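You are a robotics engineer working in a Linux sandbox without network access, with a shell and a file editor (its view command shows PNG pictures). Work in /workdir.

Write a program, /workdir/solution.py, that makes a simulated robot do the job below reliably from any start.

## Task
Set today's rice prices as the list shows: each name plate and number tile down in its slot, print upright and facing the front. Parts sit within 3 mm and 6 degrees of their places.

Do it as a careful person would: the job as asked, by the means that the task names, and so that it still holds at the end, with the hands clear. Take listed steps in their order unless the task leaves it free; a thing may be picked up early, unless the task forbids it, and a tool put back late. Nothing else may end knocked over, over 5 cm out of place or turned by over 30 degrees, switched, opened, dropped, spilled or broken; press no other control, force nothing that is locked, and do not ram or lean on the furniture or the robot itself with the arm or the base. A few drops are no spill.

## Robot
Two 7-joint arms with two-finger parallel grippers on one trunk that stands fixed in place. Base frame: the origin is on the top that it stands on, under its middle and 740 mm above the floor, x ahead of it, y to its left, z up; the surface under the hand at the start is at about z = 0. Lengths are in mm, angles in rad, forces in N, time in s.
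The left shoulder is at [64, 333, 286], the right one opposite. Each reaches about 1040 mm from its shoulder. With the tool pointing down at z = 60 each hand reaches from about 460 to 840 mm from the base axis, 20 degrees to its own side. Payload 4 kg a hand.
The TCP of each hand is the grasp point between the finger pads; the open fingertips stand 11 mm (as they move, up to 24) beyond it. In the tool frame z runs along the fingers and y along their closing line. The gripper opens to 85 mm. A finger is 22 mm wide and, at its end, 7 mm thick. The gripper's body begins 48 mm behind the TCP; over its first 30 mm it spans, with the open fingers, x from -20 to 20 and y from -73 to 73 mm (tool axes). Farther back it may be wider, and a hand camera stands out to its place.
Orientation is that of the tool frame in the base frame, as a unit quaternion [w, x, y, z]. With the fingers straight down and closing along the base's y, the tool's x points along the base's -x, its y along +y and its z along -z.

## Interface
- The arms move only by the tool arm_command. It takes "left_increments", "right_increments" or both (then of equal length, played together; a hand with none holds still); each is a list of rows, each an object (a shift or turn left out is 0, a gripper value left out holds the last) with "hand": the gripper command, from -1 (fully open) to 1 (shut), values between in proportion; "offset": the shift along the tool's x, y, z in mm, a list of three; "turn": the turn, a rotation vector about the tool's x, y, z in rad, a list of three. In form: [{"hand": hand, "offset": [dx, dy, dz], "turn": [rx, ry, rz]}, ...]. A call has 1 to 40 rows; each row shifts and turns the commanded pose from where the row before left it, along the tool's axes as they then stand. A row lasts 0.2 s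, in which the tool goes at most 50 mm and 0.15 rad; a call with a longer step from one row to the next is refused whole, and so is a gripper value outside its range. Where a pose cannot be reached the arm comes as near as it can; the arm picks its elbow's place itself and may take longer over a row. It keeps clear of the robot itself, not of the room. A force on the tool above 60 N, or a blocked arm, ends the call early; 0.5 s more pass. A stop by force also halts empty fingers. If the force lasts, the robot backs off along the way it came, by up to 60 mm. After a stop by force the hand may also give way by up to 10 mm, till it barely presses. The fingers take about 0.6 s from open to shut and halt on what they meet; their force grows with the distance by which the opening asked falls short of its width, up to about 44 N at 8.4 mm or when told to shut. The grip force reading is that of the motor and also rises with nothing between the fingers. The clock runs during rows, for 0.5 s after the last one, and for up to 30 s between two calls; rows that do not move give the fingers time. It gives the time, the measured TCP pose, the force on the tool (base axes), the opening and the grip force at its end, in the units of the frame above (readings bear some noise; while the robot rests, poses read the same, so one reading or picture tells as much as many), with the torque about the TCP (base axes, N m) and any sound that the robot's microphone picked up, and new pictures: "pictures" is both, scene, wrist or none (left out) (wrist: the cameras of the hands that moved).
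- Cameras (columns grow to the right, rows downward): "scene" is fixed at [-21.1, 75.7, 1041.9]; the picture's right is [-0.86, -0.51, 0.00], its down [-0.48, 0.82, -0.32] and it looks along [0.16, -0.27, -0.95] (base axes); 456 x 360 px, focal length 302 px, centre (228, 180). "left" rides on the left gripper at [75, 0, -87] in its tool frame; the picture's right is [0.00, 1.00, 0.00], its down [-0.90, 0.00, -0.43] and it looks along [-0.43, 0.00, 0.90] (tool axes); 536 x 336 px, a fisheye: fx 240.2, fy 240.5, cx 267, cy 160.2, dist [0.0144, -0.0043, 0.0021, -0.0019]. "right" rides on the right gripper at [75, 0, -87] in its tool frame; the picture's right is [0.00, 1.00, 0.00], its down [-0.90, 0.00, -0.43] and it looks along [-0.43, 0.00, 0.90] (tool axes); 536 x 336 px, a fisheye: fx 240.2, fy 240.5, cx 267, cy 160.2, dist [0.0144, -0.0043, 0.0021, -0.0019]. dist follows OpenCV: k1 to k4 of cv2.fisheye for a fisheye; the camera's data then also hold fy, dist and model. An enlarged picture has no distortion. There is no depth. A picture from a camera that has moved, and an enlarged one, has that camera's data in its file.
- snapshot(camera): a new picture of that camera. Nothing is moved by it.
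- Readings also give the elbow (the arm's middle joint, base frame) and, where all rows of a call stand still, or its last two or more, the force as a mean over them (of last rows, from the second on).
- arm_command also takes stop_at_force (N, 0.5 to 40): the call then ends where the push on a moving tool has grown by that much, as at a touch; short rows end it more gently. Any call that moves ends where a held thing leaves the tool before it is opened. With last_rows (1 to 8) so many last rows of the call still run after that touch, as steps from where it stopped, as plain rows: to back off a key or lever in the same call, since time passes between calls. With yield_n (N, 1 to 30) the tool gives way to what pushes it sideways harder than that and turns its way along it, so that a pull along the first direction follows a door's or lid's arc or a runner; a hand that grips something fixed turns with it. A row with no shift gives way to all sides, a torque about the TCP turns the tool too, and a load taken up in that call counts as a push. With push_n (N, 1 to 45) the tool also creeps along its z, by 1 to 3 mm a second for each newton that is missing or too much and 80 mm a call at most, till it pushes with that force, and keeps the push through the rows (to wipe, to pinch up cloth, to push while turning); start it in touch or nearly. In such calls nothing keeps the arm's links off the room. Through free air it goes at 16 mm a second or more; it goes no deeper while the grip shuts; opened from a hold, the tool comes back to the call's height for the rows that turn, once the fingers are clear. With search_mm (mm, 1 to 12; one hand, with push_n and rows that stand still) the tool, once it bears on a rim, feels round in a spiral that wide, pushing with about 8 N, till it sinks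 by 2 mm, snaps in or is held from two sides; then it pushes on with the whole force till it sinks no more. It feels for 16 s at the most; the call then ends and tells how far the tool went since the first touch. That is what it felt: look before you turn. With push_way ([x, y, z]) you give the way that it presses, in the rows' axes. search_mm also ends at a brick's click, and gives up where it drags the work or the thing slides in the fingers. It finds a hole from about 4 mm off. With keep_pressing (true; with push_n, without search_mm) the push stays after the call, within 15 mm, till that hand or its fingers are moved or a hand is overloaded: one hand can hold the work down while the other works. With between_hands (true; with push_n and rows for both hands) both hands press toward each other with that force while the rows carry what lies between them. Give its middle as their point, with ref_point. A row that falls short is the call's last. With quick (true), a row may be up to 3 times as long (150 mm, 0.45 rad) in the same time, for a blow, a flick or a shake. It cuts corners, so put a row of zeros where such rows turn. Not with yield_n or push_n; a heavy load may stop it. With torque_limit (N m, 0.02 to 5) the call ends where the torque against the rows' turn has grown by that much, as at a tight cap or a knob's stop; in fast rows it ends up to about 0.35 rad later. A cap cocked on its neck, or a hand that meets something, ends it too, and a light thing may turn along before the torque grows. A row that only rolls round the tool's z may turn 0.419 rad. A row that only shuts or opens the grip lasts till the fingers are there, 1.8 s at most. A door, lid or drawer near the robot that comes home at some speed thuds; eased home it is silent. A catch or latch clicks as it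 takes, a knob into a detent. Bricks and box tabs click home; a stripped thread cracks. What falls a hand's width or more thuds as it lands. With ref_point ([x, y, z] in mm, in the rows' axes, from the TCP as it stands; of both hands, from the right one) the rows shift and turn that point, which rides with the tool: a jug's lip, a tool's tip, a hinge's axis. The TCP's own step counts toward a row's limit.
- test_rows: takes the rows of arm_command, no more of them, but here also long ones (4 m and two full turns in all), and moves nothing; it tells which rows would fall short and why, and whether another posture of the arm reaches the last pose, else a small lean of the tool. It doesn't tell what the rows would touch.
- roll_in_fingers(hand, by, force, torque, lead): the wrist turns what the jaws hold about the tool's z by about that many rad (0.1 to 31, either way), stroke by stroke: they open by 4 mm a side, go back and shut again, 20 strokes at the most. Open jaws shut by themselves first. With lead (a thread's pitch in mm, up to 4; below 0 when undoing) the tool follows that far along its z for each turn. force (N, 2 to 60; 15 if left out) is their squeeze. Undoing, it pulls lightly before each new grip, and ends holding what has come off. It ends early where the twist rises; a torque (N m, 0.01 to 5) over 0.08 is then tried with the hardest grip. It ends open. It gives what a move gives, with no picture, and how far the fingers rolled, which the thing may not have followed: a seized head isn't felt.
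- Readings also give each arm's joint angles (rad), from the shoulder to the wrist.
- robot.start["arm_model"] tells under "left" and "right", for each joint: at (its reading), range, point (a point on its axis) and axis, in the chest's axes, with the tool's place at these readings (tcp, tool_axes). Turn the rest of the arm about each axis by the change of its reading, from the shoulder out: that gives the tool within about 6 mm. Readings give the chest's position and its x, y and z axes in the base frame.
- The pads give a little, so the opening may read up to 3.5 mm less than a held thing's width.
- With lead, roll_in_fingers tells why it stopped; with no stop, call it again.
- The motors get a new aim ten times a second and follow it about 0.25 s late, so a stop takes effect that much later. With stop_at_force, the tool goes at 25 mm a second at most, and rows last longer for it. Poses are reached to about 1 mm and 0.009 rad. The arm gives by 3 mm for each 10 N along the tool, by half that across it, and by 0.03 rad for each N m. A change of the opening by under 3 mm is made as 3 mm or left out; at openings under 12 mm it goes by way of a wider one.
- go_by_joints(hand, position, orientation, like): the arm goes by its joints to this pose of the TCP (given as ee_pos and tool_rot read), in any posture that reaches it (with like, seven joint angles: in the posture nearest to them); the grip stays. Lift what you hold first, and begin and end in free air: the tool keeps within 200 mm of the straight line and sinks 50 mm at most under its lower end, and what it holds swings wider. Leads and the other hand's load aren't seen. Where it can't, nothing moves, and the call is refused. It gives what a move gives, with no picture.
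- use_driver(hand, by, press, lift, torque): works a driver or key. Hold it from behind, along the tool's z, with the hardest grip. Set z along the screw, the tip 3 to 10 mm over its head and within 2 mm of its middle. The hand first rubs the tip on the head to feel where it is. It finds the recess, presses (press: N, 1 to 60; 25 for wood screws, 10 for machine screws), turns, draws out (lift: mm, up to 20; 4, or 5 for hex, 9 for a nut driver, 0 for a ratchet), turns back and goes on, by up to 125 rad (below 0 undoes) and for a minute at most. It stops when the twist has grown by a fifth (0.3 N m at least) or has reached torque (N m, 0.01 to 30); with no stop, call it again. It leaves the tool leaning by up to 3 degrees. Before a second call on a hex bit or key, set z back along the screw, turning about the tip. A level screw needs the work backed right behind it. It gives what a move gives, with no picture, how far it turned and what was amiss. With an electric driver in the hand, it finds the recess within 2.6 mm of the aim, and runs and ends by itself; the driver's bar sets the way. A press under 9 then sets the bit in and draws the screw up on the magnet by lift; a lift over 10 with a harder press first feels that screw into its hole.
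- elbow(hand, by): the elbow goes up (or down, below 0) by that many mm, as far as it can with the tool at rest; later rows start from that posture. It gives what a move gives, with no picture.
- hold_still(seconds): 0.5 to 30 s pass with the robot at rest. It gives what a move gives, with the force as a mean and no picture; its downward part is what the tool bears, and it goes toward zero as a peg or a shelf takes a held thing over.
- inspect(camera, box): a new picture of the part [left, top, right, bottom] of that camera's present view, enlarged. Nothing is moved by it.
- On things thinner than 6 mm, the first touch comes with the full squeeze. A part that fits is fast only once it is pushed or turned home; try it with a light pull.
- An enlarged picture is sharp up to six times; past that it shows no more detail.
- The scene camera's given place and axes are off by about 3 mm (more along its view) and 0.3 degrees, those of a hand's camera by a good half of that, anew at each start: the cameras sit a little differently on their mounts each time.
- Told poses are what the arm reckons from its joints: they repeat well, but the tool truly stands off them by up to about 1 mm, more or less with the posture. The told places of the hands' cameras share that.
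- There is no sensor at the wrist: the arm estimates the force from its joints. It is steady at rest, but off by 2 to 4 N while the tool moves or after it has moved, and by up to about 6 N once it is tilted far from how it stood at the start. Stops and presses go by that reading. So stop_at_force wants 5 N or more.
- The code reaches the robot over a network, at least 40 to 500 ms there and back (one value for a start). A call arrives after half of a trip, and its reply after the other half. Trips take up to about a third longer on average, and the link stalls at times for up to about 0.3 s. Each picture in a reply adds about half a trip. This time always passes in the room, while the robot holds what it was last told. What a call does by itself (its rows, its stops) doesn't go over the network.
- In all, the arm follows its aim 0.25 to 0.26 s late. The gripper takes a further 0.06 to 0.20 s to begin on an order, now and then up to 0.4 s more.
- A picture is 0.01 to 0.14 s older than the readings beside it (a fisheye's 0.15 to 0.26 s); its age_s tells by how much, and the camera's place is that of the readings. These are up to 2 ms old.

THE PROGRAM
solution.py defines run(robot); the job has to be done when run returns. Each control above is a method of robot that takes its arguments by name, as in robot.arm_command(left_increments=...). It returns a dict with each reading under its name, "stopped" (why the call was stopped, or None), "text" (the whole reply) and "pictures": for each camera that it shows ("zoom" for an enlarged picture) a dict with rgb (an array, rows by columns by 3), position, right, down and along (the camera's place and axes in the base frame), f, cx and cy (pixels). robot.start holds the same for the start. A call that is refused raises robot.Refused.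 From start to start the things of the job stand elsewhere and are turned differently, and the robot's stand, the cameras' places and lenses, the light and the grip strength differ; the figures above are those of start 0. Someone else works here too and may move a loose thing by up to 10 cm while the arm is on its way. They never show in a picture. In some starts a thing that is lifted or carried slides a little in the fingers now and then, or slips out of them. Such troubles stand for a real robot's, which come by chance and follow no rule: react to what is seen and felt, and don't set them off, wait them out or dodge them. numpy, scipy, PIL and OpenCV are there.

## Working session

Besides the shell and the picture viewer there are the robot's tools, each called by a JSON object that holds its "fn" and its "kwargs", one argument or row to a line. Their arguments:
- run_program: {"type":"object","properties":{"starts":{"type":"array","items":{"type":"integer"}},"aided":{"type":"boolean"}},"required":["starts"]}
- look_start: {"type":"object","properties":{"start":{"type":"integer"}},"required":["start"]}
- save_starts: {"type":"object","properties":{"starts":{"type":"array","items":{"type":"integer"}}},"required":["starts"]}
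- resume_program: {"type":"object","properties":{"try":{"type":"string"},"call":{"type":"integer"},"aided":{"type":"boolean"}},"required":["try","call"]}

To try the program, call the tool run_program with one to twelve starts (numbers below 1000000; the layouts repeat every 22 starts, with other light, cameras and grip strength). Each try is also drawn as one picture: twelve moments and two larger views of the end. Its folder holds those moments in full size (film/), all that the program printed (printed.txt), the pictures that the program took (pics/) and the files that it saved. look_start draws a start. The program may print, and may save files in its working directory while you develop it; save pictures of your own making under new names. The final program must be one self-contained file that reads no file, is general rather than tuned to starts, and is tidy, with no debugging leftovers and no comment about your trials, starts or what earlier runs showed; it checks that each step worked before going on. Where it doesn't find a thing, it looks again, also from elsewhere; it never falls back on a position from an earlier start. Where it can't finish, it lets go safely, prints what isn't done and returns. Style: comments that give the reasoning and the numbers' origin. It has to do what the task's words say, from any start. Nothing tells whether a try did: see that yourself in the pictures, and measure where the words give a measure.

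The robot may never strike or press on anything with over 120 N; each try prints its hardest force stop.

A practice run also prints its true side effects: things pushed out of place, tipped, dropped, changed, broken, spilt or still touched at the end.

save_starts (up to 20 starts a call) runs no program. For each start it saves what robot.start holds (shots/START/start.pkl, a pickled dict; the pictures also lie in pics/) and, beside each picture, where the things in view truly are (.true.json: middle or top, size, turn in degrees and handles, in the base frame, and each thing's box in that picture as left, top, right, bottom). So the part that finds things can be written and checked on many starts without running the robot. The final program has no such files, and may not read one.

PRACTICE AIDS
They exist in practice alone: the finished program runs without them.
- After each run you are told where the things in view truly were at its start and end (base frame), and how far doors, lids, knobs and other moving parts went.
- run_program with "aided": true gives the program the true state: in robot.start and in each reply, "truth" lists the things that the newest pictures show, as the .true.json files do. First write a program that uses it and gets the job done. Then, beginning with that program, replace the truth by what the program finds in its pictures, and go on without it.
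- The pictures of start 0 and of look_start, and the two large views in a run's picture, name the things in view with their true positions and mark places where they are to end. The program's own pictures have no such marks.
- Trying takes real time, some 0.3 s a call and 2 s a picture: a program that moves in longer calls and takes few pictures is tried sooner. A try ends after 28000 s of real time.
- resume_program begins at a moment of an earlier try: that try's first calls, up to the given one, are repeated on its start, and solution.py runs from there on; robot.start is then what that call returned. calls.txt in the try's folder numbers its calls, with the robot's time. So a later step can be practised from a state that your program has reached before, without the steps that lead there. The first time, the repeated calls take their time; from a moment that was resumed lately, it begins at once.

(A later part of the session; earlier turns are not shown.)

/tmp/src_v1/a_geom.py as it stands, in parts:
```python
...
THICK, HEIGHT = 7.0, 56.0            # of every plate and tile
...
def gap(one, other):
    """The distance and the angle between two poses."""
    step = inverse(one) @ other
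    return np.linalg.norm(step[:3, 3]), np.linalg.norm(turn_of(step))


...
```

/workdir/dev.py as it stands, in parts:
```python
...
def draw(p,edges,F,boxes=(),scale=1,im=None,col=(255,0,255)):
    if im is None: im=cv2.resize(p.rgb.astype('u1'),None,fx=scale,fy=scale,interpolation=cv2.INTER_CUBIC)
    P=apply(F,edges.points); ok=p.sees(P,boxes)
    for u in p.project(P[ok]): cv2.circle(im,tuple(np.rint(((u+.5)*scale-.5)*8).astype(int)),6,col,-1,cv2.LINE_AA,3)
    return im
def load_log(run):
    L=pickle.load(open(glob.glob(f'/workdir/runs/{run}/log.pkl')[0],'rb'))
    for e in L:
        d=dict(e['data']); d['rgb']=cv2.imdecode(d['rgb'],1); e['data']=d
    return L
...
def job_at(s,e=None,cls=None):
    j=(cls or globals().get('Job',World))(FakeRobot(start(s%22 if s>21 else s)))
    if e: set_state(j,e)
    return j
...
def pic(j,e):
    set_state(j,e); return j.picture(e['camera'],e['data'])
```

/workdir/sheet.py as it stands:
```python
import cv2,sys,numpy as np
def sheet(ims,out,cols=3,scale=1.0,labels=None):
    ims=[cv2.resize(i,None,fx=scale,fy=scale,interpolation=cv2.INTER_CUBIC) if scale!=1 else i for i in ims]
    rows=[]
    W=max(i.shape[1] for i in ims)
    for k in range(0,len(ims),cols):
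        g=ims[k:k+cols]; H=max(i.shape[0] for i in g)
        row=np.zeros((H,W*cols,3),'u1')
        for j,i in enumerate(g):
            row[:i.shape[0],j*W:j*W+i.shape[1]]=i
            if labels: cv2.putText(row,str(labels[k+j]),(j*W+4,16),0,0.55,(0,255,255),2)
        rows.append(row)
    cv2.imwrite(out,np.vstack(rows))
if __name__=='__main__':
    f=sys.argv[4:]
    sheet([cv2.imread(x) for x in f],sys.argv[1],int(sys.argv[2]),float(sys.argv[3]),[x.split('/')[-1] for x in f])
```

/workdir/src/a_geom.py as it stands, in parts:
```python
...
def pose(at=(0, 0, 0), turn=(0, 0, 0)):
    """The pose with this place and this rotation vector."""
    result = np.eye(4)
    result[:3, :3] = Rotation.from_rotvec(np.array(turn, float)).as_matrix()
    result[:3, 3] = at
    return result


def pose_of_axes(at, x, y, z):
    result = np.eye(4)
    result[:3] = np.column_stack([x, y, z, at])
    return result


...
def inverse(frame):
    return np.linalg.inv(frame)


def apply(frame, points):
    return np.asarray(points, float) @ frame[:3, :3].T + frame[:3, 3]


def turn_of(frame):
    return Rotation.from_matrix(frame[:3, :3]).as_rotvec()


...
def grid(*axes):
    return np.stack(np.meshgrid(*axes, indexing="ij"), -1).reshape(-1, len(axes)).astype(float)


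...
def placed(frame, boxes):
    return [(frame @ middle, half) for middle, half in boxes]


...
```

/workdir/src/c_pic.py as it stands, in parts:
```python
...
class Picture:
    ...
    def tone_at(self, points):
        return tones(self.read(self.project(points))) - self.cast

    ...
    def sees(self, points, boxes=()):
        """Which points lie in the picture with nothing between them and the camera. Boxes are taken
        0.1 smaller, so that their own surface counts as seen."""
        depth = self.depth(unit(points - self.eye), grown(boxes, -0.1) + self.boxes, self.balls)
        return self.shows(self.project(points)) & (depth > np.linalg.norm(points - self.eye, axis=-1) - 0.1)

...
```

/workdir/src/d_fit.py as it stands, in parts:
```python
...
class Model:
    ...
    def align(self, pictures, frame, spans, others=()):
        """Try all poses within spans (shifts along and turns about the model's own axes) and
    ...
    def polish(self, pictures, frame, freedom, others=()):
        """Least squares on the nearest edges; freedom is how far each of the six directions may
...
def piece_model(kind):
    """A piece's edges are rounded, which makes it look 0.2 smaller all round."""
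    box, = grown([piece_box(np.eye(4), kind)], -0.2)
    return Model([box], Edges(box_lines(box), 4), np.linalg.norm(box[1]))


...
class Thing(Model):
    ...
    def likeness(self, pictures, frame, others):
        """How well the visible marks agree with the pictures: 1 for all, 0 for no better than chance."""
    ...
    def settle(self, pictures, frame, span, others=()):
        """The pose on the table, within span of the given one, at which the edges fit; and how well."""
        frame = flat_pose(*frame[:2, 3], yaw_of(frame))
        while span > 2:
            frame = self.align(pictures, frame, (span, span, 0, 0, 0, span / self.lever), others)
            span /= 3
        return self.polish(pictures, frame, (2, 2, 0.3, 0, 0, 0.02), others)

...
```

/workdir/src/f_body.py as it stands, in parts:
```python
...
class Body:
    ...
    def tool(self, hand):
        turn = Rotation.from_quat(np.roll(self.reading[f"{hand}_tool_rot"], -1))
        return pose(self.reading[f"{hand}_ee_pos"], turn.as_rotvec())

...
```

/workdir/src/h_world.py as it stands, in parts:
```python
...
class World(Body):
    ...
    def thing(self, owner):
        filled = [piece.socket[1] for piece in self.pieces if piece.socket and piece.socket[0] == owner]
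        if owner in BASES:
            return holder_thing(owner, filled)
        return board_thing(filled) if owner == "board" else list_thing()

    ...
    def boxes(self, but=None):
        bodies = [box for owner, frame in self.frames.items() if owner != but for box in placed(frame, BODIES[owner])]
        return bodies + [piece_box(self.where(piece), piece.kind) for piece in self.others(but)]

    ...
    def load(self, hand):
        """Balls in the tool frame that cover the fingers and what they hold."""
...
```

```bash
cd /workdir && cat > t24.py <<'EOF'
# in-hand fit, holder measure, colour check, placed check on the logs
from dev import *
import re
def old_grip(side,tilt):
    x=np.array([side*np.cos(tilt),0,np.sin(tilt)]); z=np.array([side*np.sin(tilt),0,-np.cos(tilt)])
    return pose_of_axes(np.array([0,0,14.])-5*z,x,np.cross(z,x),z)
def events(s):
    G=None
    for l in open(f'runs/008_start{s}/out.txt'):
        m=re.search(r"p(\d+)\] --- \('(\w+)', (\d+)\) -> \('board', (\d+)\) (\w+) .*tilt (-?\d+) side (\S+)",l)
        if m: kind,seat,slot,hand,G=m[2],int(m[3]),int(m[4]),m[5],old_grip(float(m[7]),np.radians(float(m[6]))); tilt=m[6]
        m=re.search(r"p(\d+)\] (arrived|lifted).*true-exp \[(.*?)\] tilt (\d+)",l)
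        if m: yield m[2],int(m[1]),kind,seat,slot,hand,G,tilt,np.array(m[3].split(),float),int(m[4])
        m=re.search(r"p(\d+)\] PLACED",l)
        if m: yield 'placed',int(m[1]),kind,seat,slot,hand,G,tilt,None,None
        m=re.search(r"p(\d+)\] measure \('(\w+)'",l)
        if m: yield 'measure_'+('board' if m[2]=='board' else 'holder'),int(m[1]),kind,seat,slot,hand,G,tilt,None,None
if __name__=='__main__':
  E=[];ims=[];lab=[]
  for s in (3,4,5,6,7):
    L=load_log(f'008_start{s}'); j=job_at(s)
    for what,i,kind,seat,slot,hand,G,tilt,true,tt in events(s):
        if what!='arrived': continue
        p=pic(j,L[i]); M=piece_model(kind); F0=j.tool(hand)@inverse(G)
        F=M.align([p],F0,(7,0,9,0,0.1,0))
        F,sup=M.polish([p],F,(2,0.5,2,0.003,0.04,0.003))
        d=inverse(F0)@F; err=d[:3,3]-true; rot=np.degrees(turn_of(d)[1])
        E.append((*err,abs(rot)-tt))
        print(s,i,kind,tilt,f'sup {sup:.2f} est',d[:3,3],f'{rot:.1f}','true',true,tt,'***' if np.abs(err[[0,2]]).max()>2 or abs(abs(rot)-tt)>2 else '')
        if len(ims)<24 and (s in (4,6)): ims.append(draw(p,M.edges,F,placed(F,M.boxes))[...,::-1]); lab.append(f'{s}.{i} {tilt}')
  E=np.array(E); print(E.mean(0),E.std(0)); sheet(ims,'view/a.png',8,0.45,lab)
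EOF
python3 t24.py
```

```text
3 15 plate 0 sup 0.83 est [ 0.81 -0.73  4.81] 0.7 true [ 0.03 -0.6   2.1 ] 0 ***
3 20 tile 20 sup 0.49 est [ 0.95 -0.42  2.25] 0.2 true [-0.06 -0.23  1.8 ] 0 
3 25 plate 0 sup 0.72 est [ 1.61 -0.5   6.56] 1.0 true [0.21 0.45 1.9 ] 0 ***
3 34 tile 30 sup 0.48 est [ 4.12 -0.04  6.47] -5.8 true [ 0.05 -0.03  0.74] 0 ***
3 39 plate 10 sup 0.75 est [ 2.14 -0.58  8.93] 3.0 true [0.47 0.31 1.83] 0 ***
3 44 tile 20 sup 0.52 est [ 0.34 -0.2   1.44] 0.2 true [-0.23  0.34  0.6 ] 0 
3 49 tile 30 sup 0.60 est [-2.4  -0.05  3.22] 4.3 true [-0.73  0.08  1.74] 0 ***
3 54 plate 0 sup 0.66 est [-2.18  0.41  6.8 ] -1.1 true [-1.14  0.43  1.6 ] 0 ***
3 59 tile 5 sup 0.50 est [-3.72  0.33  4.29] 2.0 true [-1.21  0.08  1.68] 0 ***
3 64 tile 15 sup 0.44 est [ 0.15 -0.15 -1.37] 1.9 true [-0.94  0.41 -1.77] 2 
4 15 plate 20 sup 0.69 est [-0.02 -0.15  6.09] -0.8 true [0.36 0.05 1.91] 0 ***
4 20 tile 35 sup 0.82 est [-0.24 -0.14  1.95] 0.0 true [-0.14  0.63  1.69] 0 
4 25 tile 30 sup 0.75 est [-1.37 -0.15  2.95] 5.9 true [0.03 0.49 1.13] 0 ***
4 30 plate 5 sup 0.57 est [-2.71 -0.29  3.52] -6.8 true [0.53 0.22 1.08] 0 ***
4 35 tile 25 sup 0.45 est [2.44 0.25 8.83] 2.4 true [-0.98  0.01  0.13] 2 ***
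4 40 tile 30 sup 0.61 est [ 2.98 -0.21  6.86] -5.7 true [-0.31 -0.19  1.73] 0 ***
4 45 plate -5 sup 0.80 est [-2.33 -0.17  7.67] -1.2 true [-0.63 -0.26  1.88] 0 ***
4 50 tile 15 sup 0.47 est [ 0.13 -0.03  1.5 ] 0.1 true [ 0.22 -0.04  1.93] 0 
4 55 tile 25 sup 0.69 est [2.2  0.33 8.37] 3.0 true [0.17 0.45 1.73] 0 ***
4 60 plate 0 sup 0.75 est [-0.72 -0.04  0.24] -0.8 true [-0.02  0.2  -4.8 ] 0 ***
4 65 tile 15 sup 0.31 est [-1.71 -0.1   4.75] -0.3 true [-1.19  0.09  1.63] 0 ***
4 70 tile 15 sup 0.64 est [-1.33 -0.19  5.95] -0.9 true [-0.61  0.17  1.73] 0 ***
5 15 plate 0 sup 0.78 est [ 2.52 -0.    6.97] 1.0 true [0.57 0.39 0.5 ] 0 ***
5 20 tile 40 sup 0.65 est [1.31 0.04 2.61] -0.3 true [1.49 0.23 1.23] 0 
5 25 tile 35 sup 0.74 est [ 2.77 -0.26  3.14] -5.4 true [ 0.43 -0.43 -1.2 ] 0 ***
5 30 plate 0 sup 0.69 est [ 2.09 -0.33  6.93] 1.0 true [0.03 0.35 0.1 ] 0 ***
5 35 tile 35 sup 0.68 est [-2.37  0.04  1.3 ] 4.8 true [-0.36  0.35  0.4 ] 0 ***
5 40 tile 35 sup 0.82 est [ 0.61 -0.38  0.5 ] -2.4 true [-0.81 -0.4  -0.31] 0 ***
5 45 plate 15 sup 0.80 est [ 0.4  -0.12  6.09] 0.0 true [ 0.62 -0.25  0.43] 0 ***
5 50 tile 20 sup 0.61 est [ 0.44 -0.17  0.73] 0.2 true [ 0.5  -0.36 -0.01] 0 
5 55 tile 30 sup 0.72 est [-1.11  0.14  0.96] 1.2 true [-1.49 -0.31  1.63] 0 
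5 60 plate 0 sup 0.79 est [ 2.78 -0.31  7.62] 0.9 true [ 1.47 -0.2   1.3 ] 0 ***
5 65 tile 5 sup 0.47 est [-3.64  0.13  3.88] 1.4 true [-1.27  0.46  1.58] 0 ***
5 70 tile 5 sup 0.56 est [-0.68  0.02  1.6 ] -0.4 true [-0.58 -0.42  1.78] 0 
6 15 plate 35 sup 0.80 est [ 2.17 -0.33 -4.13] -7.6 true [ 0.51 -0.49 -2.71] 2 ***
6 20 tile 35 sup 0.73 est [ 0.68 -0.41  2.07] -2.7 true [-0.84  0.34  0.6 ] 0 ***
6 25 plate 5 sup 0.61 est [ 4.21 -0.1   5.05] 5.9 true [1.23 0.03 2.38] 0 ***
6 30 tile 25 sup 0.56 est [ 1.94 -0.76  7.99] 2.7 true [ 0.49 -0.31  1.13] 0 ***
6 35 tile 35 sup 0.74 est [ 0.43 -0.01  1.33] -0.6 true [0.26 0.16 0.8 ] 0 
6 40 plate -10 sup 0.74 est [-0.06 -0.12 -3.12] -1.1 true [-0.55 -0.4  -2.08] 1 
6 45 tile 20 sup 0.60 est [-0.6   0.02  1.08] 0.0 true [-0.07  0.55  0.9 ] 0 
6 50 tile 20 sup 0.53 est [-0.5   0.82  0.57] -0.1 true [ 0.27  0.59 -0.1 ] 0 
6 55 plate 0 sup 0.78 est [-0.85  0.26  5.45] -1.1 true [ 0.57 -0.17  1.1 ] 0 ***
6 60 tile 5 sup 0.37 est [-0.13  0.34  1.56] -0.6 true [0.25 0.15 0.88] 0 
6 65 tile 10 sup 0.44 est [0.3  0.16 0.56] 0.5 true [ 0.14 -0.15  1.02] 0 
7 15 plate 10 sup 0.76 est [ 2.34 -0.11  6.93] 2.7 true [0.32 0.09 1.82] 0 ***
7 20 tile 20 sup 0.55 est [ 4.59 -0.22 11.62] 6.7 true [ 0.08 -0.    0.91] 0 ***
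7 25 tile 20 sup 0.71 est [ 0.3  -0.47  1.59] 0.1 true [-0.26 -0.08  1.4 ] 0 
7 30 plate 5 sup 0.63 est [-2.78  0.37  3.  ] -6.7 true [ 0.05 -0.12  1.58] 0 ***
7 35 tile 15 sup 0.39 est [ 3.5  -0.03  6.99] 4.5 true [0.2  0.02 2.13] 1 ***
7 40 tile 20 sup 0.48 est [ 2.34 -0.09  8.17] 1.4 true [0.68 0.78 2.29] 0 ***
7 45 plate 0 sup 0.78 est [ 0.49 -0.23  7.61] 1.2 true [-1.52 -0.3   1.6 ] 0 ***
7 50 tile 5 sup 0.54 est [ 0.07 -0.22  0.96] 0.2 true [-0.47  0.06  1.58] 1 
7 55 tile 10 sup 0.67 est [ 4.37 -0.29  5.34] -3.2 true [0.17 0.51 1.42] 0 ***
7 60 plate 0 sup 0.66 est [-2.65 -0.14  7.42] -1.8 true [-1.84 -0.    1.19] 1 ***
7 65 tile 35 sup 0.75 est [ 0.06 -0.25  2.38] -0.2 true [ 0.25 -0.2   2.21] 0 
7 70 tile 20 sup 0.50 est [ 0.98 -0.01  4.53] 0.5 true [ 0.22 -0.07  2.8 ] 0 
[ 0.54 -0.16  3.04  1.92] [1.76 0.36 2.8  2.12]
```

View /workdir/view/a.png

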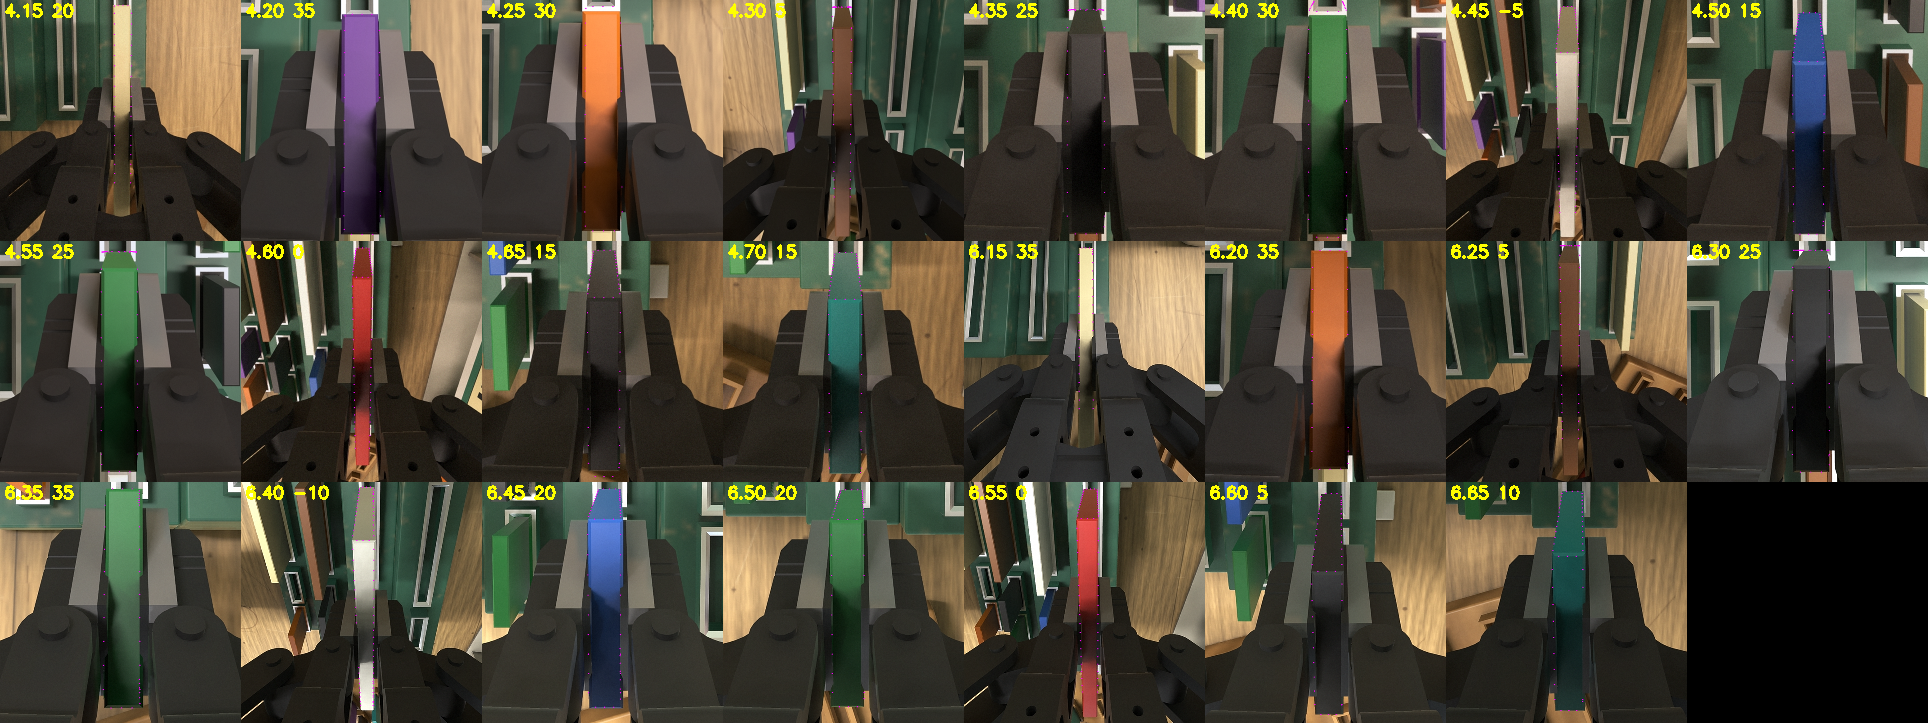

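```bash
cd /workdir && cat > t25.py <<'EOF'
from t24 import *
def top_tone(j,p,frame,kind):
    half=SIZE[kind][0]/2
    P=apply(frame,grid(np.linspace(3-half,half-3,16),(-1.5,0,1.5),[HEIGHT/2])); P=P[p.sees(P)]
    return np.median(p.tone_at(P),0) if len(P)>5 else np.full(3,np.nan)
R=[]
for s in (1,3,4,5,6,7):
    L=load_log(f'008_start{s}'); j=job_at(s); cells,T=pickle.load(open(f'/tmp/col_{s}.pkl','rb'))
    base=dict(L[12]['frames'])
    for what,i,kind,seat,slot,hand,G,tilt,true,tt in events(s):
        k=seat+(4 if kind=='tile' else 0)
        if what in('arrived','lifted'): continue
        p=pic(j,L[i])
        if what=='measure_board': q=j.pieces[k]; q.lost=False; q.hand=hand; q.grip=G
        owner='board' if what!='measure_holder' else kind
        so=('board',slot) if owner=='board' else (kind,seat)
        out=f'{s} {i} {what:15s}{kind:6s}'
        if what!='placed':
            th=j.thing(owner); oth=j.boxes(but=owner); t=time.time()
            F0=base[owner]
            F1,s1=th.polish([p],F0,(2,2,0.3,0,0,.01),oth)
            F2,s2=th.settle([p],F0,6,oth)
            lk=th.likeness([p],F2,oth)
            j.frames[owner]=F0; a=j.seat(so); j.frames[owner]=F1; b=j.seat(so); j.frames[owner]=F2; c=j.seat(so)
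            # false poses
            fs=[]
            for d in ((70,0),(0,50),(25,20),(-40,30),(0,-46)):
                F3,s3=th.settle([p],F0@pose((*d,0)),6,oth); fs.append((s3,th.likeness([p],F3,oth)))
            out+=f'polish {s1:.2f} {(inverse(a)@b)[:3,3]} settle {s2:.2f} {(inverse(a)@c)[:3,3]} like {lk:.2f} false {max(np.sqrt(x*max(y,0)) for x,y in fs):.2f}/{np.sqrt(s2*max(lk,0)):.2f}'
            R.append((owner=='board',s1,s2,lk,gap(b,c)[0],max(x for x,y in fs),max(np.sqrt(x*max(y,0)) for x,y in fs)))
        out+=f' tone {top_tone(j,p,j.seat(so),kind)-T[k,0]}'
        if what=='measure_board': q.hand=None
        if s in (4,6): print(out)
R=np.array(R)
for b in (0,1): print(np.percentile(R[R[:,0]==b][:,1:],[0,5,50,95,100],axis=0))
EOF
python3 t25.py
```

```text
4 12 measure_holder plate polish 0.66 [ 0.45 -0.04  0.11] settle 0.66 [ 0.42 -0.07  0.69] like 0.47 false 0.24/0.56 tone [ 0.06 -0.01 -0.05]
4 14 measure_board  plate polish 0.81 [ 0.04 -0.05 -0.05] settle 0.81 [ 0.03 -0.07  0.06] like 0.86 false 0.56/0.83 tone [ 0.07 -0.03 -0.08]
4 16 placed         plate  tone [ 0.11 -0.05 -0.08]
4 17 measure_holder tile  polish 0.63 [ 0.58 -0.21  0.2 ] settle 0.65 [ 0.5  -0.25  0.59] like 0.66 false 0.49/0.65 tone [ 0.21 -0.05  0.08]
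4 19 measure_board  tile  polish 0.86 [ 0.15 -0.22  0.23] settle 0.86 [ 0.11 -0.25  0.34] like 0.86 false 0.46/0.86 tone [-0.2  -0.63  0.81]
4 21 placed         tile   tone [ 0.31 -0.06  0.1 ]
4 22 measure_holder tile  polish 0.63 [ 0.62 -0.5   0.39] settle 0.63 [ 0.54 -0.5   0.72] like 0.64 false 0.37/0.64 tone [ 0.18  0.   -0.2 ]
4 24 measure_board  tile  polish 0.78 [ 0.1  -0.09  0.11] settle 0.78 [ 0.09 -0.12  0.26] like 0.80 false 0.42/0.79 tone [-0.12 -0.77 -0.9 ]
4 26 placed         tile   tone [ 0.42 -0.07 -0.37]
4 27 measure_holder plate polish 0.70 [ 0.92 -0.52  0.36] settle 0.69 [ 0.9  -0.48  0.85] like 0.20 false 0.26/0.38 tone [ 0.31 -0.06 -0.14]
4 29 measure_board  plate polish 0.78 [ 0.09 -0.43  0.26] settle 0.78 [ 0.07 -0.46  0.35] like 0.90 false 0.36/0.83 tone [ 0.26 -0.04 -0.12]
4 31 placed         plate  tone [ 0.51 -0.03 -0.1 ]
4 32 measure_holder tile  polish 0.67 [ 0.54 -0.75  0.14] settle 0.66 [ 0.56 -0.65  0.6 ] like 0.69 false 0.44/0.68 tone [ 0.38 -0.01 -0.07]
4 34 measure_board  tile  polish 0.81 [ 0.22 -0.23 -0.03] settle 0.81 [ 0.21 -0.25  0.06] like 0.89 false 0.48/0.85 tone [ 0.37 -0.22  0.04]
4 36 placed         tile   tone [ 0.39 -0.   -0.07]
4 37 measure_holder tile  polish 0.66 [ 0.9  -0.21  0.2 ] settle 0.67 [ 0.85 -0.15  0.55] like 0.60 false 0.33/0.63 tone [ 0.16  0.12 -0.09]
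4 39 measure_board  tile  polish 0.77 [ 0.29 -0.44 -0.24] settle 0.78 [ 0.28 -0.48 -0.08] like 0.85 false 0.36/0.81 tone [-0.53  0.47 -0.41]
4 41 placed         tile   tone [-0.06  0.08 -0.07]
4 42 measure_holder plate polish 0.51 [ 0.53 -0.1   0.01] settle 0.51 [ 0.34 -0.14  0.5 ] like 0.54 false 0.33/0.53 tone [ 0.03  0.   -0.02]
4 44 measure_board  plate polish 0.72 [ 0.09 -0.29 -0.1 ] settle 0.71 [ 0.05 -0.3   0.03] like 0.75 false 0.33/0.73 tone [-0.25  0.01 -0.01]
4 46 placed         plate  tone [ 0.16 -0.   -0.04]
4 47 measure_holder tile  polish 0.72 [ 0.4  -0.15 -0.07] settle 0.72 [ 0.4  -0.1   0.34] like 0.47 false 0.00/0.58 tone [0.05 0.07 0.03]
4 49 measure_board  tile  polish 0.75 [ 0.12 -0.13 -0.22] settle 0.75 [ 0.12 -0.14 -0.1 ] like 0.85 false 0.44/0.80 tone [-0.36  0.21  0.7 ]
4 51 placed         tile   tone [-0.03  0.09  0.04]
4 52 measure_holder tile  polish 0.65 [-0.02 -0.19  0.51] settle 0.64 [-0.08 -0.28  0.91] like 0.54 false 0.00/0.59 tone [ 0.2   0.06 -0.04]
4 54 measure_board  tile  polish 0.78 [ 0.   -0.24  0.04] settle 0.78 [ 0.   -0.26  0.21] like 0.75 false 0.27/0.77 tone [ 0.15  0.52 -0.46]
4 56 placed         tile   tone [ 0.48  0.15 -0.12]
4 57 measure_holder plate polish 0.60 [ 0.11 -0.03  0.16] settle 0.61 [-0.05  0.02  0.62] like 0.48 false 0.34/0.54 tone [ 0.28 -0.22 -0.09]
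4 59 measure_board  plate polish 0.72 [-0.2   0.2  -0.27] settle 0.71 [-0.24  0.22 -0.11] like 0.76 false 0.32/0.74 tone [ 0.05 -0.06 -0.06]
4 61 placed         plate  tone [ 0.24 -0.04 -0.08]
4 62 measure_holder tile  polish 0.58 [ 0.02 -0.69  0.24] settle 0.56 [-0.06 -0.9   0.77] like 0.79 false 0.36/0.67 tone [-0.06  0.   -0.01]
4 64 measure_board  tile  polish 0.70 [-0.11  0.06 -0.32] settle 0.70 [-0.12  0.08 -0.15] like 0.78 false 0.48/0.74 tone [-0.16 -0.17  0.11]
4 66 placed         tile   tone [ 0.03 -0.   -0.01]
4 67 measure_holder tile  polish 0.62 [ 0.15 -0.35 -0.05] settle 0.61 [ 0.1  -0.35  0.3 ] like 0.64 false 0.45/0.63 tone [-0.01  0.15  0.  ]
4 69 measure_board  tile  polish 0.70 [ 0.22 -0.08 -0.32] settle 0.69 [ 0.25 -0.07 -0.14] like 0.82 false 0.45/0.75 tone [-0.37  0.73  0.1 ]
4 71 placed         tile   tone [ 0.08  0.18 -0.01]
6 12 measure_holder plate polish 0.77 [ 0.24 -0.95  0.1 ] settle 0.74 [ 0.04 -0.98  0.52] like 0.21 false 0.20/0.40 tone [ 0.11 -0.06 -0.11]
6 14 measure_board  plate polish 0.85 [-0.9  0.2 -0.2] settle 0.85 [-0.86  0.22 -0.27] like 0.93 false 0.62/0.89 tone [ 0.04 -0.02 -0.04]
6 16 placed         plate  tone [ 0.01 -0.   -0.01]
6 17 measure_holder tile  polish 0.61 [ 0.74 -0.01  0.47] settle 0.61 [0.64 0.02 0.76] like 0.80 false 0.59/0.70 tone [ 0.15 -0.01 -0.05]
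6 19 measure_board  tile  polish 0.74 [-0.61 -0.24 -0.04] settle 0.75 [-0.61 -0.22 -0.14] like 0.80 false 0.40/0.77 tone [-1.01 -0.82 -0.71]
6 21 placed         tile   tone [-0.44 -0.02 -0.03]
6 22 measure_holder plate polish 0.57 [ 0.55 -0.78  0.22] settle 0.58 [ 0.67 -0.76  0.59] like 0.40 false 0.31/0.48 tone [ 0.02 -0.03 -0.04]
6 24 measure_board  plate polish 0.80 [-0.33  0.42 -0.05] settle 0.80 [-0.33  0.43 -0.1 ] like 0.89 false 0.55/0.84 tone [-0.13 -0.03 -0.09]
6 26 placed         plate  tone [ 0.12 -0.02 -0.06]
6 27 measure_holder tile  polish 0.78 [ 0.8  -0.21  0.55] settle 0.80 [ 0.8  -0.18  0.99] like 0.61 false 0.51/0.69 tone [ 0.33  0.03 -0.04]
6 29 measure_board  tile  polish 0.80 [-0.52 -0.05 -0.08] settle 0.80 [-0.51 -0.04 -0.12] like 0.86 false 0.41/0.83 tone [-0.17 -0.2   0.11]
6 31 placed         tile   tone [ 0.11  0.03 -0.01]
6 32 measure_holder tile  polish 0.70 [ 0.62 -0.03  0.57] settle 0.70 [ 0.65 -0.02  0.88] like 0.75 false 0.47/0.73 tone [ 0.25  0.22 -0.15]
6 34 measure_board  tile  polish 0.87 [-0.15 -0.16  0.06] settle 0.87 [-0.17 -0.15  0.01] like 0.93 false 0.52/0.90 tone [-0.13  0.5  -0.44]
6 36 placed         tile   tone [ 0.3   0.19 -0.13]
6 37 measure_holder plate polish 0.66 [1.22 0.22 0.19] settle 0.67 [1.13 0.21 0.46] like 0.28 false 0.19/0.43 tone [ 0.21 -0.01 -0.03]
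6 39 measure_board  plate polish 0.78 [0.   0.58 0.23] settle 0.78 [0.03 0.58 0.17] like 0.79 false 0.35/0.79 tone [-0.32 -0.    0.01]
6 41 placed         plate  tone [ 0.16  0.   -0.02]
6 42 measure_holder tile  polish 0.70 [0.96 0.29 0.4 ] settle 0.71 [0.86 0.28 1.11] like 0.78 false 0.31/0.75 tone [0.07 0.04 0.01]
6 44 measure_board  tile  polish 0.79 [-0.21 -0.11 -0.01] settle 0.79 [-0.21 -0.1  -0.07] like 0.84 false 0.48/0.81 tone [-0.5   0.18  0.64]
6 46 placed         tile   tone [0.31 0.1  0.05]
6 47 measure_holder tile  polish 0.61 [0.51 0.21 0.21] settle 0.63 [0.51 0.06 0.78] like 0.71 false 0.44/0.67 tone [ 0.18  0.13 -0.09]
6 49 measure_board  tile  polish 0.82 [-0.11 -0.12  0.  ] settle 0.82 [-0.12 -0.12 -0.06] like 0.80 false 0.50/0.81 tone [-0.42  0.51 -0.42]
6 51 placed         tile   tone [ 0.09  0.21 -0.13]
6 52 measure_holder plate polish 0.69 [1.2  0.02 0.36] settle 0.70 [1.23 0.07 0.65] like 0.27 false 0.17/0.43 tone [ 0.34 -0.2  -0.08]
6 54 measure_board  plate polish 0.71 [0.29 0.23 0.07] settle 0.71 [ 0.32  0.22 -0.02] like 0.68 false 0.32/0.70 tone [-0.03 -0.06 -0.05]
6 56 placed         plate  tone [ 0.11 -0.   -0.04]
6 57 measure_holder tile  polish 0.67 [ 0.49 -0.02  0.58] settle 0.68 [ 0.45 -0.1   0.96] like 0.69 false 0.44/0.68 tone [ 0.04 -0.   -0.03]
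6 59 measure_board  tile  polish 0.72 [0.1  0.18 0.05] settle 0.72 [ 0.11  0.16 -0.04] like 0.84 false 0.40/0.78 tone [-0.22  0.02  0.08]
6 61 placed         tile   tone [-0.17  0.   -0.01]
6 62 measure_holder tile  polish 0.69 [ 0.61 -0.01  0.48] settle 0.70 [ 0.59 -0.01  0.74] like 0.64 false 0.48/0.67 tone [-0.06  0.    0.  ]
6 64 measure_board  tile  polish 0.74 [ 0.23  0.1  -0.02] settle 0.74 [ 0.22  0.09 -0.1 ] like 0.86 false 0.42/0.80 tone [-0.49  0.44  0.1 ]
6 66 placed         tile   tone [-0.26  0.12  0.03]
[[0.51 0.51 0.2  0.26 0.28 0.  ]
 [0.56 0.56 0.28 0.29 0.3  0.04]
 [0.65 0.65 0.64 0.44 0.42 0.38]
 [0.74 0.74 0.79 0.76 0.57 0.54]
 [0.78 0.8  0.92 0.96 0.64 0.59]]
[[0.7  0.69 0.67 0.02 0.2  0.27]
 [0.71 0.71 0.72 0.03 0.26 0.32]
 [0.79 0.79 0.86 0.11 0.33 0.45]
 [0.86 0.86 0.94 0.38 0.46 0.58]
 [0.87 0.87 0.95 0.45 0.52 0.62]]
```

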